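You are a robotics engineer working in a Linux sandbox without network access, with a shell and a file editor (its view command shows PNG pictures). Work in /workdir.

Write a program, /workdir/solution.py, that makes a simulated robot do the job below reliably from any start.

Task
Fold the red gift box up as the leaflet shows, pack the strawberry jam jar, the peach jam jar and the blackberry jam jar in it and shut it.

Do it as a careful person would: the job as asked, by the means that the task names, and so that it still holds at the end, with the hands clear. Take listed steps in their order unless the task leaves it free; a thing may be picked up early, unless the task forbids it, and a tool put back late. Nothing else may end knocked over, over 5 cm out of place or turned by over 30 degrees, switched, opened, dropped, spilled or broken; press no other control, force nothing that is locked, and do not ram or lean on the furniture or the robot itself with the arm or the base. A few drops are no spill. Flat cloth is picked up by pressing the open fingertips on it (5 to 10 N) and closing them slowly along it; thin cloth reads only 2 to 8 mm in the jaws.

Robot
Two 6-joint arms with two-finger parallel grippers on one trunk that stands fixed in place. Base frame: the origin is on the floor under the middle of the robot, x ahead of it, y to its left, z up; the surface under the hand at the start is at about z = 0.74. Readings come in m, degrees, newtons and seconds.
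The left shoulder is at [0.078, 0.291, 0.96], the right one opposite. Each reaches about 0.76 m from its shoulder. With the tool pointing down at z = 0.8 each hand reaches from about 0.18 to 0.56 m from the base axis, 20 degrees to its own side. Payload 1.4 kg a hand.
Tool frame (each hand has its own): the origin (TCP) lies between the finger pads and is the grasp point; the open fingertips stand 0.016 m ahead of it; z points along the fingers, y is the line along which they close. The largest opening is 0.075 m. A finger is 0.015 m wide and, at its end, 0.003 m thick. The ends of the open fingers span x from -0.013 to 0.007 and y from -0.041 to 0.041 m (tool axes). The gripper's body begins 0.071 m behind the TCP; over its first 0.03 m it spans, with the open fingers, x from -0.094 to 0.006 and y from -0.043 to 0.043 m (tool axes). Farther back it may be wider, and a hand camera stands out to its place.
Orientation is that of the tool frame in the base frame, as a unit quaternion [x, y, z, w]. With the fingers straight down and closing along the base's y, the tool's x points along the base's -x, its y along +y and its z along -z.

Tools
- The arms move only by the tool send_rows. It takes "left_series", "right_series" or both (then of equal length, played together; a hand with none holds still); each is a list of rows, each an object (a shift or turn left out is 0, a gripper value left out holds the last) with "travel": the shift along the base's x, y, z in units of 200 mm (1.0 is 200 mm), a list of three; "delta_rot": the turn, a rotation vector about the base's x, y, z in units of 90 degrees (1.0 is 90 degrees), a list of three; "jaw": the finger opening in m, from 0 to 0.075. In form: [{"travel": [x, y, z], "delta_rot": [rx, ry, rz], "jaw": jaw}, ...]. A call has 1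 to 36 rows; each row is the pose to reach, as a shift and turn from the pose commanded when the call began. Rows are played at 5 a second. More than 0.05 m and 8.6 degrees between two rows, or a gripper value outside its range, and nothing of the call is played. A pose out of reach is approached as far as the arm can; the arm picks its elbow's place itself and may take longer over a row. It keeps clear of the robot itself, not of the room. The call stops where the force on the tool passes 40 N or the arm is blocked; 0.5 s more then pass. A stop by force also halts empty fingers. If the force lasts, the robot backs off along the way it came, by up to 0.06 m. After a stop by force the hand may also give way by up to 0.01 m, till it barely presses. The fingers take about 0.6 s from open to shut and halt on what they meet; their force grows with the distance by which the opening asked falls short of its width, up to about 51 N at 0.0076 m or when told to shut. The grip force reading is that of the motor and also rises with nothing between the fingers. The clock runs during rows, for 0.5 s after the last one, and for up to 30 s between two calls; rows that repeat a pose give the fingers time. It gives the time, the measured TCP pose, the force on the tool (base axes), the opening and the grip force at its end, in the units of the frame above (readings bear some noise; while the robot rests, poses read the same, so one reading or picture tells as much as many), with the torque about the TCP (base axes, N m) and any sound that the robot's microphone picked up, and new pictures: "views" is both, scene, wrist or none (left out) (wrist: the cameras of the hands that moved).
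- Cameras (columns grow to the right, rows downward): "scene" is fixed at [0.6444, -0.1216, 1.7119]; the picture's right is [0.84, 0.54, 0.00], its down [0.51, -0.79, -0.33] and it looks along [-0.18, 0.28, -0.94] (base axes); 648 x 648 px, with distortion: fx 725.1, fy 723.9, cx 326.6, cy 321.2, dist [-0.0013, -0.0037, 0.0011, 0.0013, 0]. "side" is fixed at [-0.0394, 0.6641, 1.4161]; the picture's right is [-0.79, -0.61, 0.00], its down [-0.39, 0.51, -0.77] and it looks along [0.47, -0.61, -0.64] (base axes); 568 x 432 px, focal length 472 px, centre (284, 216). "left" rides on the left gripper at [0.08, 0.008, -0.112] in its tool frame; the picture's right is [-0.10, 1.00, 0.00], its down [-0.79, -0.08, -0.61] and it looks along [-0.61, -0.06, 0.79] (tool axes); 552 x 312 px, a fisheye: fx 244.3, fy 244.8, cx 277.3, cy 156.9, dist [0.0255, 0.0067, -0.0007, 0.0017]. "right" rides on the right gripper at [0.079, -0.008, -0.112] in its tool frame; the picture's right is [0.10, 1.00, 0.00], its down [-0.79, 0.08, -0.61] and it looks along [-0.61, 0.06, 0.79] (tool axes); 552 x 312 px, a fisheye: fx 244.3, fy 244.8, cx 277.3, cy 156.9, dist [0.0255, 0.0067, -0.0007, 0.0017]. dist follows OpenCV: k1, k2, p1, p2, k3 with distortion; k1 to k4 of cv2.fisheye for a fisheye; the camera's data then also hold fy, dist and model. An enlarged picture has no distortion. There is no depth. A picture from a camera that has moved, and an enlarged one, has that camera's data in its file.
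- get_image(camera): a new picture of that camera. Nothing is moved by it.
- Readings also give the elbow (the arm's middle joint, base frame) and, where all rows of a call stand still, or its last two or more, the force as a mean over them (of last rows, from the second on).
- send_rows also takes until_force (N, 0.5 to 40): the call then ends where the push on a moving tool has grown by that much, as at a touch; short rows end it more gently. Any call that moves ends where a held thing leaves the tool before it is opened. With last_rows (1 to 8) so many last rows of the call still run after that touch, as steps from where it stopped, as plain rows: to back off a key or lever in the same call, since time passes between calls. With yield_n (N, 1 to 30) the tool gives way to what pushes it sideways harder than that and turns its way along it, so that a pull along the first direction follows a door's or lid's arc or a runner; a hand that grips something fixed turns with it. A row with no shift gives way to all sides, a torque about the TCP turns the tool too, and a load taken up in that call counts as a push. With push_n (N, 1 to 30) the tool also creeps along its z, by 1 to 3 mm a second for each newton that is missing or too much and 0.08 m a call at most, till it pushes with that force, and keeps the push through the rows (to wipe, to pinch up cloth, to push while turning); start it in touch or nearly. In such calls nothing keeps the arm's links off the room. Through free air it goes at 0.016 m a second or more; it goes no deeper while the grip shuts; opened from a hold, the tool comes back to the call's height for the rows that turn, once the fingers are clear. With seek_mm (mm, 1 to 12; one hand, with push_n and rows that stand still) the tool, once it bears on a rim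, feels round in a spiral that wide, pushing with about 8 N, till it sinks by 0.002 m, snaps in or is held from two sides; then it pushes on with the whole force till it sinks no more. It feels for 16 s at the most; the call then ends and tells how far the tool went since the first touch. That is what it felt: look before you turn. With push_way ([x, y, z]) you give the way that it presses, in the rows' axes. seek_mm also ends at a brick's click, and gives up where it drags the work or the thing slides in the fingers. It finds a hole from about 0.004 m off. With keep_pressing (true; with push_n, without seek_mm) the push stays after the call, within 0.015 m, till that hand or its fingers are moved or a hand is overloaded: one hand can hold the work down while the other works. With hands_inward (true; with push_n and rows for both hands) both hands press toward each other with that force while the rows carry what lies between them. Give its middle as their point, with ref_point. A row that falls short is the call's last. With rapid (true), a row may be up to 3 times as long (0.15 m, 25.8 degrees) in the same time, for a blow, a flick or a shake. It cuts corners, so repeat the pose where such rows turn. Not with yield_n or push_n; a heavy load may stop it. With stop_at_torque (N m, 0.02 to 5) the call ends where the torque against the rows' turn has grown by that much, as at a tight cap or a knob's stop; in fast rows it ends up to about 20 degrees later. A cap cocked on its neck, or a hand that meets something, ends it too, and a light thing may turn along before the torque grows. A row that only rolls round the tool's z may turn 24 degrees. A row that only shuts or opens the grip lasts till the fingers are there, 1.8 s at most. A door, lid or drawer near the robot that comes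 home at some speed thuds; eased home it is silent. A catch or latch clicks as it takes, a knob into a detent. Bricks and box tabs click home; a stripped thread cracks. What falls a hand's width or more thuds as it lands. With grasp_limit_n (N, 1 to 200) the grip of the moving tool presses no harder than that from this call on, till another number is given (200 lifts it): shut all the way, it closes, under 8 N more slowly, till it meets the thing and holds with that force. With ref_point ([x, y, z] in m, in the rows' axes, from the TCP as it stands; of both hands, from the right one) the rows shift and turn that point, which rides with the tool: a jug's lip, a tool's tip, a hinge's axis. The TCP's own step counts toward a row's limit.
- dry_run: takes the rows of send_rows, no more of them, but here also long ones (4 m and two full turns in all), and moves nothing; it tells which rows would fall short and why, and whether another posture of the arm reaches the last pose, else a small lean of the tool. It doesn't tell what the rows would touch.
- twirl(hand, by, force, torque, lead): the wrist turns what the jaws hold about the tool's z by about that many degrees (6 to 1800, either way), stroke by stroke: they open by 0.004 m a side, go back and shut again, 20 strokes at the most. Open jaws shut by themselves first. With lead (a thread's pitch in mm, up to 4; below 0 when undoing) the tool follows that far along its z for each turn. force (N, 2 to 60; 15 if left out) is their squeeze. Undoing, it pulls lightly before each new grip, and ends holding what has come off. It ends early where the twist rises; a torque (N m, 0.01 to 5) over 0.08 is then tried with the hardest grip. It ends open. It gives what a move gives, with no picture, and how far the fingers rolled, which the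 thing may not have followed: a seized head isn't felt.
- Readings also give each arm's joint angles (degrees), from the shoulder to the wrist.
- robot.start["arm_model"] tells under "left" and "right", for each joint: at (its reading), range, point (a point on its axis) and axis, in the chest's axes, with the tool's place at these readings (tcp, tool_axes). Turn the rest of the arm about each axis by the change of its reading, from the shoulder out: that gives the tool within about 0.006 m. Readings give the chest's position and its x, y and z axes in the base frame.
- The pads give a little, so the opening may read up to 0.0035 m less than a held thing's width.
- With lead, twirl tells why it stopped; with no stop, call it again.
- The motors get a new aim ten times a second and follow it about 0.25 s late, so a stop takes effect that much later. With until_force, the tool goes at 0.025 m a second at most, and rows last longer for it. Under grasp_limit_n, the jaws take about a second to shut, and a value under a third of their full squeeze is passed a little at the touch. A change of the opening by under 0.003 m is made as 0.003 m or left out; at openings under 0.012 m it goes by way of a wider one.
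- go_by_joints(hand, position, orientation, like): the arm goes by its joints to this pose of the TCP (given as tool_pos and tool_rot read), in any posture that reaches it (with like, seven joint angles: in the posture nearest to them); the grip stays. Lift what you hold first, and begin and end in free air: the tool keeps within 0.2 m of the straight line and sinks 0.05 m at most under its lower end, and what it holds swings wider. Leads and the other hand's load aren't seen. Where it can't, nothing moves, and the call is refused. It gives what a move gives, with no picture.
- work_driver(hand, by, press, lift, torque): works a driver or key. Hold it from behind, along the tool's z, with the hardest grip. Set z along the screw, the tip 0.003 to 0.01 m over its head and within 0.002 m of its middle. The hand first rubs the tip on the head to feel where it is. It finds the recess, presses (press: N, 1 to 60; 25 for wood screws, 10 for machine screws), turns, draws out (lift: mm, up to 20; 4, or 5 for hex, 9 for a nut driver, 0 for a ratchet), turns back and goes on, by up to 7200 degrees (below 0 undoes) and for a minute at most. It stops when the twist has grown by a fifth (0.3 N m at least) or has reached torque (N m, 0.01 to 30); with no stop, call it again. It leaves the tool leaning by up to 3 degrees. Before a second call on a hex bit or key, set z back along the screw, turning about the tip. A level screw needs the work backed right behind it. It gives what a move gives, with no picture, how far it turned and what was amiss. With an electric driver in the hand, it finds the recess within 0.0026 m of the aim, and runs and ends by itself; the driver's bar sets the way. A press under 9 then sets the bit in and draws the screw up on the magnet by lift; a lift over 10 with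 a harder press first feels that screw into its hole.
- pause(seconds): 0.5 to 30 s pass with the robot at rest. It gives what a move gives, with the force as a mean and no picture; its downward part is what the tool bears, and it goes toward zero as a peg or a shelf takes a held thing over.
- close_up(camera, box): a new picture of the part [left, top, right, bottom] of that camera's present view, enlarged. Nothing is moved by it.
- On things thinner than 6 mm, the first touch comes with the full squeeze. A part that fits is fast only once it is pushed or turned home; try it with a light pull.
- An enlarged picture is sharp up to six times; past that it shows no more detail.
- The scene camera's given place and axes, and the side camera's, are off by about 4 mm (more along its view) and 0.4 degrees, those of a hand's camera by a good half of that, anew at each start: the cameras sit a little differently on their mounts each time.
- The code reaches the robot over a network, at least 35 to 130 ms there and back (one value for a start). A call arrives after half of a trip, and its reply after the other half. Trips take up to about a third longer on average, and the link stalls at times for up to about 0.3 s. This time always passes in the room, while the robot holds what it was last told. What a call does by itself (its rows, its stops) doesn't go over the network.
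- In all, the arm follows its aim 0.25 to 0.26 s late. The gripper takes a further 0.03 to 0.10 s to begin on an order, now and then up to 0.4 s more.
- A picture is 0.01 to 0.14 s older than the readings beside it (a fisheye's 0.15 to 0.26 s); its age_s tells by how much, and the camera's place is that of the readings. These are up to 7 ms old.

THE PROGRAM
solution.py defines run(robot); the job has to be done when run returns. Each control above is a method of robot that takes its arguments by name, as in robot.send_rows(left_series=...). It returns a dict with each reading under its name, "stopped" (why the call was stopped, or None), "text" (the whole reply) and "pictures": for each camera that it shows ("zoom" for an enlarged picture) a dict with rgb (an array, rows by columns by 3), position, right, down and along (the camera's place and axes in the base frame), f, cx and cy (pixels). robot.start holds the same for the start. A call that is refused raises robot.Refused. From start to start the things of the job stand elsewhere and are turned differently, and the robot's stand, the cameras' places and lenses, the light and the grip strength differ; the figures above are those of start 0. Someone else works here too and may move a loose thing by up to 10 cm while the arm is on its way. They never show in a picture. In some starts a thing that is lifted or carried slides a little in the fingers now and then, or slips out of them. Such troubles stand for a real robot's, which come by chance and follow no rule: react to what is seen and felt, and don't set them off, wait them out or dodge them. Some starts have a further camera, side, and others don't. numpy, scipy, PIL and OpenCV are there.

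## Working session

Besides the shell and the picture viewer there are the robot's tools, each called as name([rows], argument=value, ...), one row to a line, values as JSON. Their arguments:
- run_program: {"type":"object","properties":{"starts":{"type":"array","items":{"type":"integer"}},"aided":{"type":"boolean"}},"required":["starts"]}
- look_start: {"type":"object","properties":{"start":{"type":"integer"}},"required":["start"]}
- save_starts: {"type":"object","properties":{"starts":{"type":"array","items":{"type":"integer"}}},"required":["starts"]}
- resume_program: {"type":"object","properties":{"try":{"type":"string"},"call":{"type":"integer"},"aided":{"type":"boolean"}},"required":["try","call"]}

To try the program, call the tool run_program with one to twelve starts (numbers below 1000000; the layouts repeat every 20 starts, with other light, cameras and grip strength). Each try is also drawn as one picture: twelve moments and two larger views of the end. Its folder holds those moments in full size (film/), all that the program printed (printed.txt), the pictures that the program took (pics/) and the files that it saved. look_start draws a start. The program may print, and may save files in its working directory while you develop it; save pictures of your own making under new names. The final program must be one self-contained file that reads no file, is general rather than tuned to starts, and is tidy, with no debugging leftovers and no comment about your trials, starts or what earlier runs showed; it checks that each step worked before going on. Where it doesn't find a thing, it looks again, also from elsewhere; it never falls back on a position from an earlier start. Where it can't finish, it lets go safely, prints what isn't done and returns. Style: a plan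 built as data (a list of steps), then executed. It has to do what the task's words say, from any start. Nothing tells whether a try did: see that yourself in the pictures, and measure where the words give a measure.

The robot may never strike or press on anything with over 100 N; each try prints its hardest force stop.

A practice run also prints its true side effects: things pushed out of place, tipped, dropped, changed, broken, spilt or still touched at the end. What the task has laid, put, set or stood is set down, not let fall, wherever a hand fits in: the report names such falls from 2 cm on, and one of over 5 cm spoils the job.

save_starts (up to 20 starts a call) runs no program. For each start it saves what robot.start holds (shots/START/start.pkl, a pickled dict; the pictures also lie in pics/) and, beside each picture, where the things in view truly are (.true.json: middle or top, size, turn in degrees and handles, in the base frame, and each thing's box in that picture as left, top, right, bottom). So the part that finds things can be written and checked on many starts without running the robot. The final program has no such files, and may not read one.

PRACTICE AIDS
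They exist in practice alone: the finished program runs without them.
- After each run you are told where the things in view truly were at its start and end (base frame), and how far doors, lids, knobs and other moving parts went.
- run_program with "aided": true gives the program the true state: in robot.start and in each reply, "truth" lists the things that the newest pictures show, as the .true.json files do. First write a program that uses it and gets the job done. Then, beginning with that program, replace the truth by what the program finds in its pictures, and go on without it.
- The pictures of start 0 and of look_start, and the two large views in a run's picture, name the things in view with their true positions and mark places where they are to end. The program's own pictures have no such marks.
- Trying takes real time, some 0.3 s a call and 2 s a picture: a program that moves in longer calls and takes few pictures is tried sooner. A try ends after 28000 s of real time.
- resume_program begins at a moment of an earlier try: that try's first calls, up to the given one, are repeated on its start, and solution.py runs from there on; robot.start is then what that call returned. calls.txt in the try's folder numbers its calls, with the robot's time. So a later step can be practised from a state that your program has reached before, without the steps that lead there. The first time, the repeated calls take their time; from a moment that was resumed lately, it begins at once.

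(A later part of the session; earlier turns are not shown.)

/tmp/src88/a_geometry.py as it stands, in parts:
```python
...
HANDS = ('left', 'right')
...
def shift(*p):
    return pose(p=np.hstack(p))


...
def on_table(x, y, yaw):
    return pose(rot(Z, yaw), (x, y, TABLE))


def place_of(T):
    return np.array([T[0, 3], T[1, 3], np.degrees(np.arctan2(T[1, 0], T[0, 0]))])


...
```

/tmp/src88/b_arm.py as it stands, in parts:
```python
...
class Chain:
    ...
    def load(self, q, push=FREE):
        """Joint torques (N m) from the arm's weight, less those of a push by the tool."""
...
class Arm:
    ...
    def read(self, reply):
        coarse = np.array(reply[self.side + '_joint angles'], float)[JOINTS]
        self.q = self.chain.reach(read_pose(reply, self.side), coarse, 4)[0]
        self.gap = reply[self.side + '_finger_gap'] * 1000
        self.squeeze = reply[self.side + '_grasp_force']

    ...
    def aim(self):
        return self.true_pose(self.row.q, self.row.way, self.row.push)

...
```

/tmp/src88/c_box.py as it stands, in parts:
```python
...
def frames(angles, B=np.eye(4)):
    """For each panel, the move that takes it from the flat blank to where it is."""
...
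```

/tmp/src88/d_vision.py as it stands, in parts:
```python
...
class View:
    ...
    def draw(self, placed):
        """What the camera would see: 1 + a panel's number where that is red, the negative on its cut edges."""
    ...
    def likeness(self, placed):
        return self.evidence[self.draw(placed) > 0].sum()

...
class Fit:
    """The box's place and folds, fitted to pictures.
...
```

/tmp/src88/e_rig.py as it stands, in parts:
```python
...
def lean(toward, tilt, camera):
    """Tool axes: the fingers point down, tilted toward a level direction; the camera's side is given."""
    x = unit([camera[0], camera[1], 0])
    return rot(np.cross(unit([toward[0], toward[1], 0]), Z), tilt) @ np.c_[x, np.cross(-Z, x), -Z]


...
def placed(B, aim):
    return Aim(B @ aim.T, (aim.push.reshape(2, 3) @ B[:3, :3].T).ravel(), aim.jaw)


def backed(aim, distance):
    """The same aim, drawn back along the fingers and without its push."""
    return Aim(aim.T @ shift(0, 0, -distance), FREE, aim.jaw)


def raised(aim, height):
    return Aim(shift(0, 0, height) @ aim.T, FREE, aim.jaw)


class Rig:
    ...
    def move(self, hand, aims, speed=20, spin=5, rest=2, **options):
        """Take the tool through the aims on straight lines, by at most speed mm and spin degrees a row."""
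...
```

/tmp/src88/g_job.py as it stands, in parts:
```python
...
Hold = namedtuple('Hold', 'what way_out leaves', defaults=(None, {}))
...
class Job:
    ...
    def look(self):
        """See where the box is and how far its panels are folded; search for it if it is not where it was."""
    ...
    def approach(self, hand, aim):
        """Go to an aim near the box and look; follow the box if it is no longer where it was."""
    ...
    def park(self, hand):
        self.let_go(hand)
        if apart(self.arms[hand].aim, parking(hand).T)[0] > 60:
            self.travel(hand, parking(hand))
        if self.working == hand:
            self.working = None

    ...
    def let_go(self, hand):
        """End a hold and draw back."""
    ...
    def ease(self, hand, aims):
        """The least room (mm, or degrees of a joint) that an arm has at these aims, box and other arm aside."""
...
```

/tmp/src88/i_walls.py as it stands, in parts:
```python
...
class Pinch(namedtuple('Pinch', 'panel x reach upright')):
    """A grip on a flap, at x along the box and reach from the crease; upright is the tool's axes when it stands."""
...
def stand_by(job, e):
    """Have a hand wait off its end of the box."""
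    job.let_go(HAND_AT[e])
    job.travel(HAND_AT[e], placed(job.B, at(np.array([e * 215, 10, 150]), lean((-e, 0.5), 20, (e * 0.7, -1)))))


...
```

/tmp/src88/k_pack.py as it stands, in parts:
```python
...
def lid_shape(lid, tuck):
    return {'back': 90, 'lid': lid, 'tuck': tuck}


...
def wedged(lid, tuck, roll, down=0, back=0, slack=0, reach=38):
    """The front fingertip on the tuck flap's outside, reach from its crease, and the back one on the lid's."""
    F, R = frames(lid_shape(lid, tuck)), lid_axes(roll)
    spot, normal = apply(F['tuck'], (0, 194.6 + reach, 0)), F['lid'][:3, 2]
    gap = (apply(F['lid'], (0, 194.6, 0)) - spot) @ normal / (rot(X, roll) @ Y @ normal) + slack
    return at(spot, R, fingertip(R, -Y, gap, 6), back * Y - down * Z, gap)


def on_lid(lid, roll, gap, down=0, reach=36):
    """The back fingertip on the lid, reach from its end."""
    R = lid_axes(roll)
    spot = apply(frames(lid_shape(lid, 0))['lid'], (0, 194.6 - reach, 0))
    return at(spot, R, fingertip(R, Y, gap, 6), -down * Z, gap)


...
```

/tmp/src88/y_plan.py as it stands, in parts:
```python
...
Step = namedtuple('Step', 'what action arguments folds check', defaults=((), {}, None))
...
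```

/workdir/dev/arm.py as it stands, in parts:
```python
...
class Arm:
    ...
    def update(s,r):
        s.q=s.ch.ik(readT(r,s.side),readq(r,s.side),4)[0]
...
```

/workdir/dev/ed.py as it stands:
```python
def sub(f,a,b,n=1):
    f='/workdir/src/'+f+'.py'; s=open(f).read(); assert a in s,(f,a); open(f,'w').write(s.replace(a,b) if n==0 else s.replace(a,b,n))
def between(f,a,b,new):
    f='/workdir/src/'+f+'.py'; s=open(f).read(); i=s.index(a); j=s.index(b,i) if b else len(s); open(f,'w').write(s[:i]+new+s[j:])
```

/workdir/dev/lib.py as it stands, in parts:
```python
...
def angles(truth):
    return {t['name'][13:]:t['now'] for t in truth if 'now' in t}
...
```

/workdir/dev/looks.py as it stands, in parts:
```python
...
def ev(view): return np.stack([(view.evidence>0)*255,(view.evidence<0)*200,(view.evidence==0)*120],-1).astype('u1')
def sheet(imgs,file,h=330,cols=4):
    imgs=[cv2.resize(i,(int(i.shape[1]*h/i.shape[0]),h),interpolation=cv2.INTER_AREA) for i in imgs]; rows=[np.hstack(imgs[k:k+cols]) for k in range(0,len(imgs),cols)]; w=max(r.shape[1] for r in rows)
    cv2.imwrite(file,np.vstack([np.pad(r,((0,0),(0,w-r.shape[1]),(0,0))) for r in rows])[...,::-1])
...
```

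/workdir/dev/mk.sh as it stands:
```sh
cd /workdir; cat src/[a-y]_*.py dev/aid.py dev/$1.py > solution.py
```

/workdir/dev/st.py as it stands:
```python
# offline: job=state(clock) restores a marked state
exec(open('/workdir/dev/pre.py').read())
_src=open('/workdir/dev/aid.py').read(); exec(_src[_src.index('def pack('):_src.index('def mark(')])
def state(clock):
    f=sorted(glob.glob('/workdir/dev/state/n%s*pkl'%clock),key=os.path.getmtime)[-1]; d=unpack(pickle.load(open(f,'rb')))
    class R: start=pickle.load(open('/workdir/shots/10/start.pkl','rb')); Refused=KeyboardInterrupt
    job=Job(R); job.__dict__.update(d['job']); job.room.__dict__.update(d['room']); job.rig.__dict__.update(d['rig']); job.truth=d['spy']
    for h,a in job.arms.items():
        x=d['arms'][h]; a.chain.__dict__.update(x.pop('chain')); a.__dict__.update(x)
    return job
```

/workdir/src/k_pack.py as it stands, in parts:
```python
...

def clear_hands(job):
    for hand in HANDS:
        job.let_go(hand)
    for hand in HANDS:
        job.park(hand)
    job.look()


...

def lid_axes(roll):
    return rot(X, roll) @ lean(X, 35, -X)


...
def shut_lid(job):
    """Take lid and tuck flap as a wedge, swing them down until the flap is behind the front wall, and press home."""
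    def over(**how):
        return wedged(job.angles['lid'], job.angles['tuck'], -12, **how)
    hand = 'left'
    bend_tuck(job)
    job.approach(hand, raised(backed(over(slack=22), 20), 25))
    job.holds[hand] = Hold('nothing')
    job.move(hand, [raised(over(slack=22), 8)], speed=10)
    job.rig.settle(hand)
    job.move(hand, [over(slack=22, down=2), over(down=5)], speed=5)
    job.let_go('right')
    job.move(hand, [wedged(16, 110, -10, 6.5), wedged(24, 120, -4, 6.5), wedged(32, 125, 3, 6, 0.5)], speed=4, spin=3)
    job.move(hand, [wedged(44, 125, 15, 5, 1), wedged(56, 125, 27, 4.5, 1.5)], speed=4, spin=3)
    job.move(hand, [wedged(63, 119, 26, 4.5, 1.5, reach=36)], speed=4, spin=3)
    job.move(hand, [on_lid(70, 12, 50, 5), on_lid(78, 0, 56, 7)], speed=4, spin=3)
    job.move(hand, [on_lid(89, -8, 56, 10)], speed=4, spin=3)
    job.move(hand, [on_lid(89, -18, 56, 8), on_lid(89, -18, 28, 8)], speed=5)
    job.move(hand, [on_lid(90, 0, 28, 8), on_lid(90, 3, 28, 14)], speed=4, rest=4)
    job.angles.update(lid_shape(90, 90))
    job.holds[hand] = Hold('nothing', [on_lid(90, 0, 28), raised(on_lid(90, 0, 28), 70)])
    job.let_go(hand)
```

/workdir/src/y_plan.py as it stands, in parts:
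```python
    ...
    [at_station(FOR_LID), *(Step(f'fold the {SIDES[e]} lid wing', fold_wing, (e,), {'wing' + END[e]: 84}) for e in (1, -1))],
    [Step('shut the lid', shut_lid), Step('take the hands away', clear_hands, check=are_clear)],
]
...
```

```bash
cd /workdir; cat dev/pre.py; ls runs/088_start13/look5*; cat > /tmp/t4.py <<'E'
exec(open('/workdir/dev/pre.py').read())
fs=sorted(glob.glob('/workdir/runs/086_start13/look*.pkl')); fs=[f for f in fs if int(f[-7:-4]) in (491,505,509,518,522)]+sorted(glob.glob('/workdir/runs/088_start13/look5*.pkl'))
for f in fs:
    d=load(f); place,ang,doubts,former=d['guess']
    for lid,tuck in ((90,89),(62,55)):
        a={**ang,'lid':lid,'tuck':tuck}; F=Fit(d['V'],place_of(d['B'])+[2,-3,1],a,doubts,{'lid':13,'tuck':15} if lid==90 else {})
        print(d['name'],len(d['V']),'true',d['ang']['lid'],d['ang']['tuck'],'fit %.0f %.0f'%(F.angles['lid'],F.angles['tuck']),'doubt %.1f %.1f share %.2f'%(F.doubts['lid'],F.doubts['tuck'],F.share),place_of(inv(d['B'])@F.B).round(1),'wings %.0f %.0f'%(F.angles['wingL'],F.angles['wingR']))
E
python3 /tmp/t4.py
```

```text
import pickle,glob,time,sys,json,os
exec(''.join(open(f).read() for f in sorted(glob.glob('/workdir/src/[a-y]_*.py')))); exec(open('/workdir/dev/looks.py').read())
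np.set_printoptions(precision=1,suppress=True,linewidth=200)
def things(k,cam='scene'): return {t['name']:t for f in glob.glob(f'/workdir/shots/{k}/pics/*{cam}.true.json') for t in json.load(open(f))['things']}
runs/088_start13/look510.pkl
086s13:491 1 true 52.8 22.2 fit 53 73 doubt 0.7 1.1 share 0.85 [0.2 1.5 0.8] wings 96 104
086s13:491 1 true 52.8 22.2 fit 48 49 doubt 0.3 4.0 share 0.84 [0.2 1.6 0.8] wings 95 104
086s13:505 2 true 72.7 16.7 fit 72 19 doubt 0.4 1.4 share 0.90 [0.2 1.6 0.3] wings 96 104
086s13:505 2 true 72.7 16.7 fit 72 18 doubt 0.4 1.4 share 0.95 [0.2 1.8 0.3] wings 96 104
086s13:509 2 true 63.8 17.5 fit 54 51 doubt 0.7 1.9 share 0.31 [-4.9 -8.8 -7.6] wings 96 104
086s13:509 2 true 63.8 17.5 fit 63 18 doubt 0.4 1.1 share 0.91 [-0.8  2.1  0.3] wings 96 104
086s13:518 2 true 73.6 16.3 fit 73 18 doubt 0.4 1.2 share 0.79 [-0.7  2.4  0.7] wings 96 104
086s13:518 2 true 73.6 16.3 fit 73 16 doubt 0.4 1.2 share 0.90 [-0.7  2.5  0.7] wings 96 104
086s13:522 2 true 64.5 17.5 fit 55 47 doubt 0.7 1.7 share 0.36 [ 0.3 -6.  -6.7] wings 96 104
086s13:522 2 true 64.5 17.5 fit 64 17 doubt 0.4 1.1 share 0.95 [-0.6  2.6 -0.3] wings 96 104
088s13:510 1 true 91.5 88.0 fit 34 20 doubt 2.6 4.0 share 0.59 [0.3 2.1 0.2] wings 91 98
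088s13:510 1 true 91.5 88.0 fit 33 54 doubt 0.6 9.9 share 0.83 [0.3 2.1 0.2] wings 91 98
```

```bash
cd /workdir; cat > /tmp/t5.py <<'E'
exec(open('/workdir/dev/pre.py').read())
d=load('/workdir/runs/088_start13/look510.pkl'); place,ang,doubts,former=d['guess']; v=d['V'][0]; ims=[ev(v)]
for l,t in ((90,89),(34,20),(60,55)):
    a={**ang,'lid':l,'tuck':t}; B=d['B']@shift(0,2,0); L=v.draw(frames(a,B)); print(l,t,v.likeness(frames(a,B)))
    im=v.picture['rgb'].copy(); im[L>0]=im[L>0]//2+np.array([0,0,100],'u1'); im[L<0]=(0,255,0); ims.append(im)
sheet(ims,'/tmp/a.png',h=380); print(former,ang['lid'],ang['tuck'])
E
python3 /tmp/t5.py
```

```text
90 89 54158.0
34 20 54197.0
60 55 38576.0
{'lid': np.float64(13.164915805168762)} 90 90
```

View /tmp/a.png

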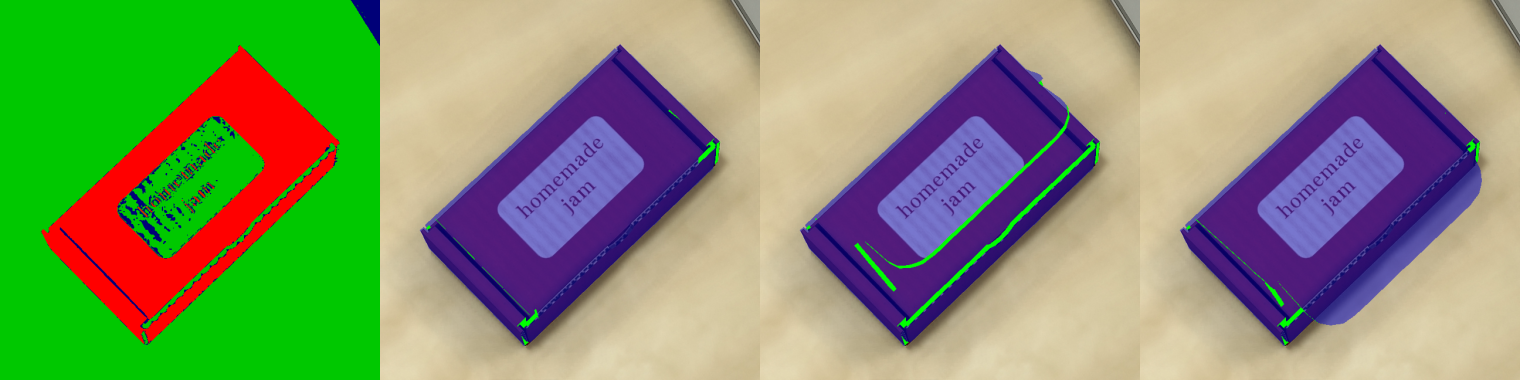

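```bash
cd /workdir; cat > /tmp/t3.py <<'E'
exec(open('/workdir/dev/st.py').read())
job=state('868.3'); print(place_of(job.B))
for place in (place_of(job.B),(430,135,-85),(445,145,-78)):
 B=on_table(*place); print(place)
 for psi in (90,96,102):
  P=Pinch('tuck',74,24,lean(-X,psi,X))
  e=lambda *a: round(job.ease('right',[placed(B,x) for x in a]))
  print(' psi',psi,*[[(e(P.aim(lid_shape(l,s-l))),e(backed(P.aim(lid_shape(l,s-l)),45))) for l in (72,55,30,10)] for s in (85,105)])
E
python3 /tmp/t3.py
```

```text
[424.3 144.8 -80.2]
[424.3 144.8 -80.2]
 psi 90 [(-10, -13), (-4, -8), (4, 1), (11, 8)] [(-12, -15), (-7, -10), (2, -2), (8, 5)]
 psi 96 [(-10, -15), (-5, -10), (3, -2), (9, 3)] [(-3, -3), (3, 4), (10, 4), (9, 3)]
 psi 102 [(-14, -27), (-10, -28), (-4, -39), (0, -57)] [(-3, -20), (0, -25), (-3, -41), (-6, -60)]
(430, 135, -85)
 psi 90 [(-13, -17), (-7, -11), (2, -2), (8, 5)] [(-15, -19), (-10, -14), (-1, -5), (5, 2)]
 psi 96 [(-12, -16), (-7, -11), (2, -2), (8, 4)] [(-7, -8), (-2, -2), (7, 7), (12, 7)]
 psi 102 [(-13, -21), (-9, -18), (-1, -12), (4, -9)] [(-3, -3), (5, -5), (4, -8), (2, -13)]
(445, 145, -78)
 psi 90 [(-5, -8), (0, -3), (9, 6), (12, 7)] [(-7, -10), (-2, -5), (6, 4), (12, 6)]
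 psi 96 [(-6, -15), (-2, -11), (6, -5), (5, 0)] [(-3, -3), (5, 1), (6, 1), (5, 0)]
 psi 102 [(-19, -76), (-16, -77), (-11, -88), (-6, -99)] [(-9, -19), (-11, -13), (-16, -12), (-23, -99)]
```

```bash
cd /workdir; cat > /tmp/e.py <<'E'
exec(open('/workdir/dev/ed.py').read())
between('k_pack',"def clear_hands","def lid_axes","")
sub('k_pack',"wedged(24, 120, -4, 6.5), wedged(32, 125, 3, 6, 0.5)]","wedged(24, 121, -4, 7), wedged(32, 129, 3, 7, 0.5)]")
sub('k_pack',"[wedged(44, 125, 15, 5, 1), wedged(56, 125, 27, 4.5, 1.5)], speed=4, spin=3)\n    job.move(hand, [wedged(63, 119, 26, 4.5, 1.5, reach=36)]","[wedged(44, 129, 15, 5.5, 1), wedged(55, 129, 27, 5, 1.2), wedged(62, 122, 26, 5, 1.2, reach=36)]")
between('k_pack',"    job.move(hand, [on_lid(89, -8, 56, 10)]",None,'''    job.move(hand, [on_lid(89, -8, 56, 10), on_lid(89, -18, 56, 8), on_lid(89, -18, 28, 8)], speed=4, spin=3, rest=0)
    press_home(job)


def press_home(job):
    """Press on the lid's front edge, lift the hand, and see from the box's end whether the lid stays shut."""
    hand = 'left'
    job.angles.update(lid_shape(90, 89))
    job.seen.update(lid=55, tuck=50)
    job.holds[hand] = Hold('nothing', [on_lid(90, 0, 28), raised(on_lid(90, 0, 28), 90)])
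    job.move(hand, [on_lid(90, 0, 28, 8), on_lid(90, 3, 28, 14)], speed=4, rest=4)
    stand_by(job, -1)
    job.look()


def press_lid(job):
    """Press a lid whose flap is in but that stands ajar."""
    job.approach('left', raised(on_lid(job.angles['lid'], -10, 28), 50))
    job.move('left', [on_lid(job.angles['lid'], -10, 28), on_lid(89, -5, 28, 9)], speed=6, rest=0)
    press_home(job)


def is_tucked(job):
    return job.angles['lid'] > 60 and job.angles['lid'] + job.angles['tuck'] > 158


def is_shut(job):
    return job.angles['lid'] > 84


def clear_hands(job):
    for hand in HANDS:
        job.let_go(hand)
    for hand in HANDS:
        job.park(hand)


''')
sub('y_plan',"[Step('shut the lid', shut_lid), Step('take the hands away', clear_hands, check=are_clear)],","[Step('tuck the lid in', shut_lid, check=is_tucked), Step('press the lid home', press_lid, check=is_shut)],\n    [Step('take the hands away', clear_hands)],")
E
python3 /tmp/e.py; cat dev/x2.py; sh dev/mk.sh x2; for S in 1 6 9 19; do S=$S python3 dev/dry3.py; done
```

```text
def run(robot):
    go(Job(Spy(robot)))
Could not fold the back wall up: no free way for the right arm.
Could not fold the back wall up: no free way for the right arm.
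Could not fold the back wall up: no free way for the right arm.
Could not fold the back wall up: no free way for the right arm.
Could not fold the back wall up: no free way for the right arm.
Not done: fold the back wall up.

1[374.222.-4.] 2[395.160.-24.]
sim 157 s, cpu 7 s
Could not fold the right lid wing: out of the right arm's reach.
Could not fold the right lid wing: out of the right arm's reach.
Could not fold the right lid wing: out of the right arm's reach.
Could not fold the right lid wing: out of the right arm's reach.
Could not fold the right lid wing: out of the right arm's reach.
Not done: fold the right lid wing.
6work_through/take_jar r {'room': 0}; 
1[373.223.-4.] 2[395.160.-24.] 3[374.225.-90.] 4[384.202.-89.] 6[385.100.-90.] 7[440.130.-80.]
sim 645 s, cpu 17 s
Could not fold the right lid wing: out of the right arm's reach.
Could not fold the right lid wing: out of the right arm's reach.
Could not fold the right lid wing: out of the right arm's reach.
Could not fold the right lid wing: out of the right arm's reach.
Could not fold the right lid wing: out of the right arm's reach.
Not done: fold the right lid wing.
2work_through/lift_flap l {'room': 1}; 6work_through/take_jar r {'room': 0}; 
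1[376.219.-3.] 2[395.160.-24.] 3[374.225.-90.] 4[384.202.-89.] 6[385.100.-90.] 7[440.130.-80.]
sim 682 s, cpu 21 s
Could not fold the right lid wing: out of the right arm's reach.
Could not fold the right lid wing: out of the right arm's reach.
Could not fold the right lid wing: out of the right arm's reach.
Could not fold the right lid wing: out of the right arm's reach.
Could not fold the right lid wing: out of the right arm's reach.
Not done: fold the right lid wing.
6work_through/take_jar r {'room': 0}; 
1[376.224.-3.] 2[395.160.-24.] 3[374.225.-90.] 4[384.202.-89.] 6[385.100.-90.] 7[440.130.-80.]
sim 682 s, cpu 20 s
```

```bash
cd /workdir; wc -l src/*.py; cat src/y_plan.py
```

```text
   111 src/a_geometry.py
   210 src/b_arm.py
    93 src/c_box.py
   245 src/d_vision.py
   154 src/e_rig.py
   105 src/f_room.py
   279 src/g_job.py
   168 src/h_survey.py
   218 src/i_walls.py
   184 src/j_sides.py
   244 src/k_pack.py
   136 src/y_plan.py
  2147 total
# ---------------------------------------------------------------- the plan

def uses(hand, *aims):
    return [(hand, aim) for aim in aims]


def crease_uses(panel):
    gap = CREASES[panel][1]
    return uses('left', on_crease(panel, -3, 60, gap), on_crease(panel, -3, 4, gap), on_crease(panel, 55, 6, gap))


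def pinch_uses(pinch, shapes):
    return uses('left', pinch.over({pinch.panel: 20}), pinch.astride({pinch.panel: 20}), *map(pinch.aim, shapes))


def end_uses(e):
    """The poses of the hand that folds the ears and creases the flap at one end, and of the one that holds."""
    ears = [on_ear(e, wall, angle) for wall in ('front', 'back') for angle in (0, 50, 90, 130, 175)]
    return uses(HAND_AT[-e], CLAMPS[-e].aim({'front': 90}), CLAMPS[-e].over({'front': 80})) + uses(
        HAND_AT[e], *ears, on_ear(e, 'back', 0, 60), scoop(e, 0, 20, 32, 16, 5), backed(scoop(e, 0, 20, 32, 16, 5), 50),
        scoop(e, 70, 55, 32, 22), deep_pinch(e, 42, 50, 60), deep_pinch(e, 0, 105, 0))


def roll_uses(e):
    start = before_roll(e, 22)
    return uses(HAND_AT[e], raised(backed(start, 45), 35), start, rising(e, 88), on_side(e, rock=7))


WALLS_UP = {'front': 85, 'back': 80, 'tuck': 20}
BUILT = {**lid_shape(0, 15), 'front': 90, **{name + end: 90 for name in ('front ear', 'back ear', 'outer', 'top', 'inner') for end in 'LR'}}

FOR_FRONT = Station(np.array([375, 220, -5]), FLAT, crease_uses('front') + pinch_uses(
    FRONT_PINCH, [{'front': angle} for angle in (90, 120, 146)]))
FOR_BACK = Station(np.array([385, 160, -24]), {'front': 83}, crease_uses('tuck') + uses(
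    'right', on_base(6), on_base(75)) + pinch_uses(TUCK_PINCH, map(back_shape, (30, 65, 100, 125, 150))))
FOR_FLAPS = Station(np.array([375, 225, -90]), WALLS_UP, crease_uses('innerL') + crease_uses('innerR') + uses(
    'left', TUCK_PINCH.aim(WALLS_UP)) + end_uses(1))
FOR_SIDES = Station(np.array([383, 202, -89]), {**WALLS_UP, 'outerR': 22, 'topR': 46, 'innerR': 17},
                    end_uses(-1) + roll_uses(-1) + roll_uses(1) + uses(
    'right', backed(on_lid_edge(1, 56, 2, 44), 80), on_lid_edge(1, 56, 2, 44), on_lid_edge(1, 74, 2),
    on_lid_edge(1, 90, 2)))
FOR_JARS = Station(np.array([385, 100, -90]), BUILT, uses('right', on_side(1), *(
    aim for x in SLOTS.values() for aim in into_box(x, 0, 20 if x > 20 else 30)[::4])))
FOR_LID = Station(np.array([420, 130, -80]), BUILT, [
    (HAND_AT[e], aim) for e in END for aim in (
        backed(on_wing(e, BUILT, 0, 46), 45), on_wing(e, BUILT, 90, 46), on_wing(e, BUILT, 172, 8),
        EDGES[e].over(BUILT), EDGES[e].aim(BUILT))] + uses(
    'right', EDGES[1].aim(lid_shape(10, 98)), backed(EDGES[1].aim(lid_shape(10, 98)), 45)) + uses(
    'left', raised(wedged(10, 98, -12), 40), wedged(60, 125, 30), on_lid(89, -18, 56)))

# A step is finished when its check says so (without one: when it has run to its end) and its folds are at least so far.
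Step = namedtuple('Step', 'what action arguments folds check', defaults=((), {}, None))
SIDES = {-1: 'left', 1: 'right'}


def at_station(station):
    return Step('move the box to where the hands can work on it', bring, (station,), check=is_brought)


def lifting(what, panel):
    return Step(f'lift the {what} off the table', lift_flap, (panel,), check=is_lifted)


def end_steps(e):
    return [*(Step(f'fold the {SIDES[e]} {wall} ear in', fold_ear, (e, wall), {f'{wall} ear{END[e]}': 76})
              for wall in ('back', 'front')),
            Step(f'crease the {SIDES[e]} side flap', crease_top, (e,), {'outer' + END[e]: 8})]


def jar_steps(name):
    return [Step(f'take the {name} jam jar', take_jar, (name,), check=is_taken),
            Step(f'stand the {name} jam jar in the box', set_jar, (name,), check=is_packed)]


# The plan, in stages.  Within a stage, a step that has come undone is done again.
PLAN = [
    [Step('find the blank and the jars', survey),
     *(Step(f'calibrate the {hand} arm', calibrate, (hand,)) for hand in HANDS[::-1])],
    [at_station(FOR_FRONT), lifting('front wall', 'front'), Step('fold the front wall up', raise_front, (), {'front': 55})],
    [at_station(FOR_BACK), lifting('tuck flap', 'tuck'), Step('fold the back wall up', raise_back, (), {'back': 50})],
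    [at_station(FOR_FLAPS), *(lifting(f'{SIDES[e]} side flap', 'inner' + END[e]) for e in (1, -1)), *end_steps(1)],
    [at_station(FOR_SIDES), *end_steps(-1)],
    [at_station(FOR_SIDES), *(Step(f'roll the {SIDES[e]} side wall in and lock it', build_side, (e,), check=is_locked) for e in END)],
    [at_station(FOR_JARS), *(step for name in SLOTS for step in jar_steps(name))],
    [at_station(FOR_LID), *(Step(f'fold the {SIDES[e]} lid wing', fold_wing, (e,), {'wing' + END[e]: 84}) for e in (1, -1))],
    [Step('tuck the lid in', shut_lid, check=is_tucked), Step('press the lid home', press_lid, check=is_shut)],
    [Step('take the hands away', clear_hands)],
]
TRIES = 5


def is_finished(job, step):
    ran = step.check(job, *step.arguments) if step.check else step.what in job.done
    return ran and all(job.angles.get(name, 0) >= least for name, least in step.folds.items())


def perform(job, step):
    job.done.discard(step.what)
    try:
        step.action(job, *step.arguments)
        if step.folds and job.working not in job.holds:
            job.look()
        job.done.add(step.what)
    except (Trouble, job.robot.Refused) as trouble:
        print(f'Could not {step.what}: {trouble}.')
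        job.recover()


def work_through(job, stage):
    """Do the first unfinished step of a stage until none is left; gives the steps that could not be done."""
    def unfinished():
        return [k for k, step in enumerate(stage) if not is_finished(job, step)]
    tries = Counter()
    job.so_far_so_good = lambda: all(k >= left[0] for k in unfinished())
    while (left := unfinished()) and tries[left[0]] < TRIES:
        tries[left[0]] += 1
        perform(job, stage[left[0]])
    return [stage[k] for k in left]


def give_up(job, steps):
    with suppress(Trouble):
        put_back(job)
    job.recover()
    for hand in HANDS:
        with suppress(Trouble):
            job.park(hand)
    print('Not done:', '; '.join(dict.fromkeys(step.what for step in steps)) + '.')


def run(robot):
    job = Job(robot)
    for number, stage in enumerate(PLAN):
        if left := work_through(job, stage):
            return give_up(job, left + [step for later in PLAN[number + 1:] for step in later])
    print('The box is folded, packed and shut.')
```

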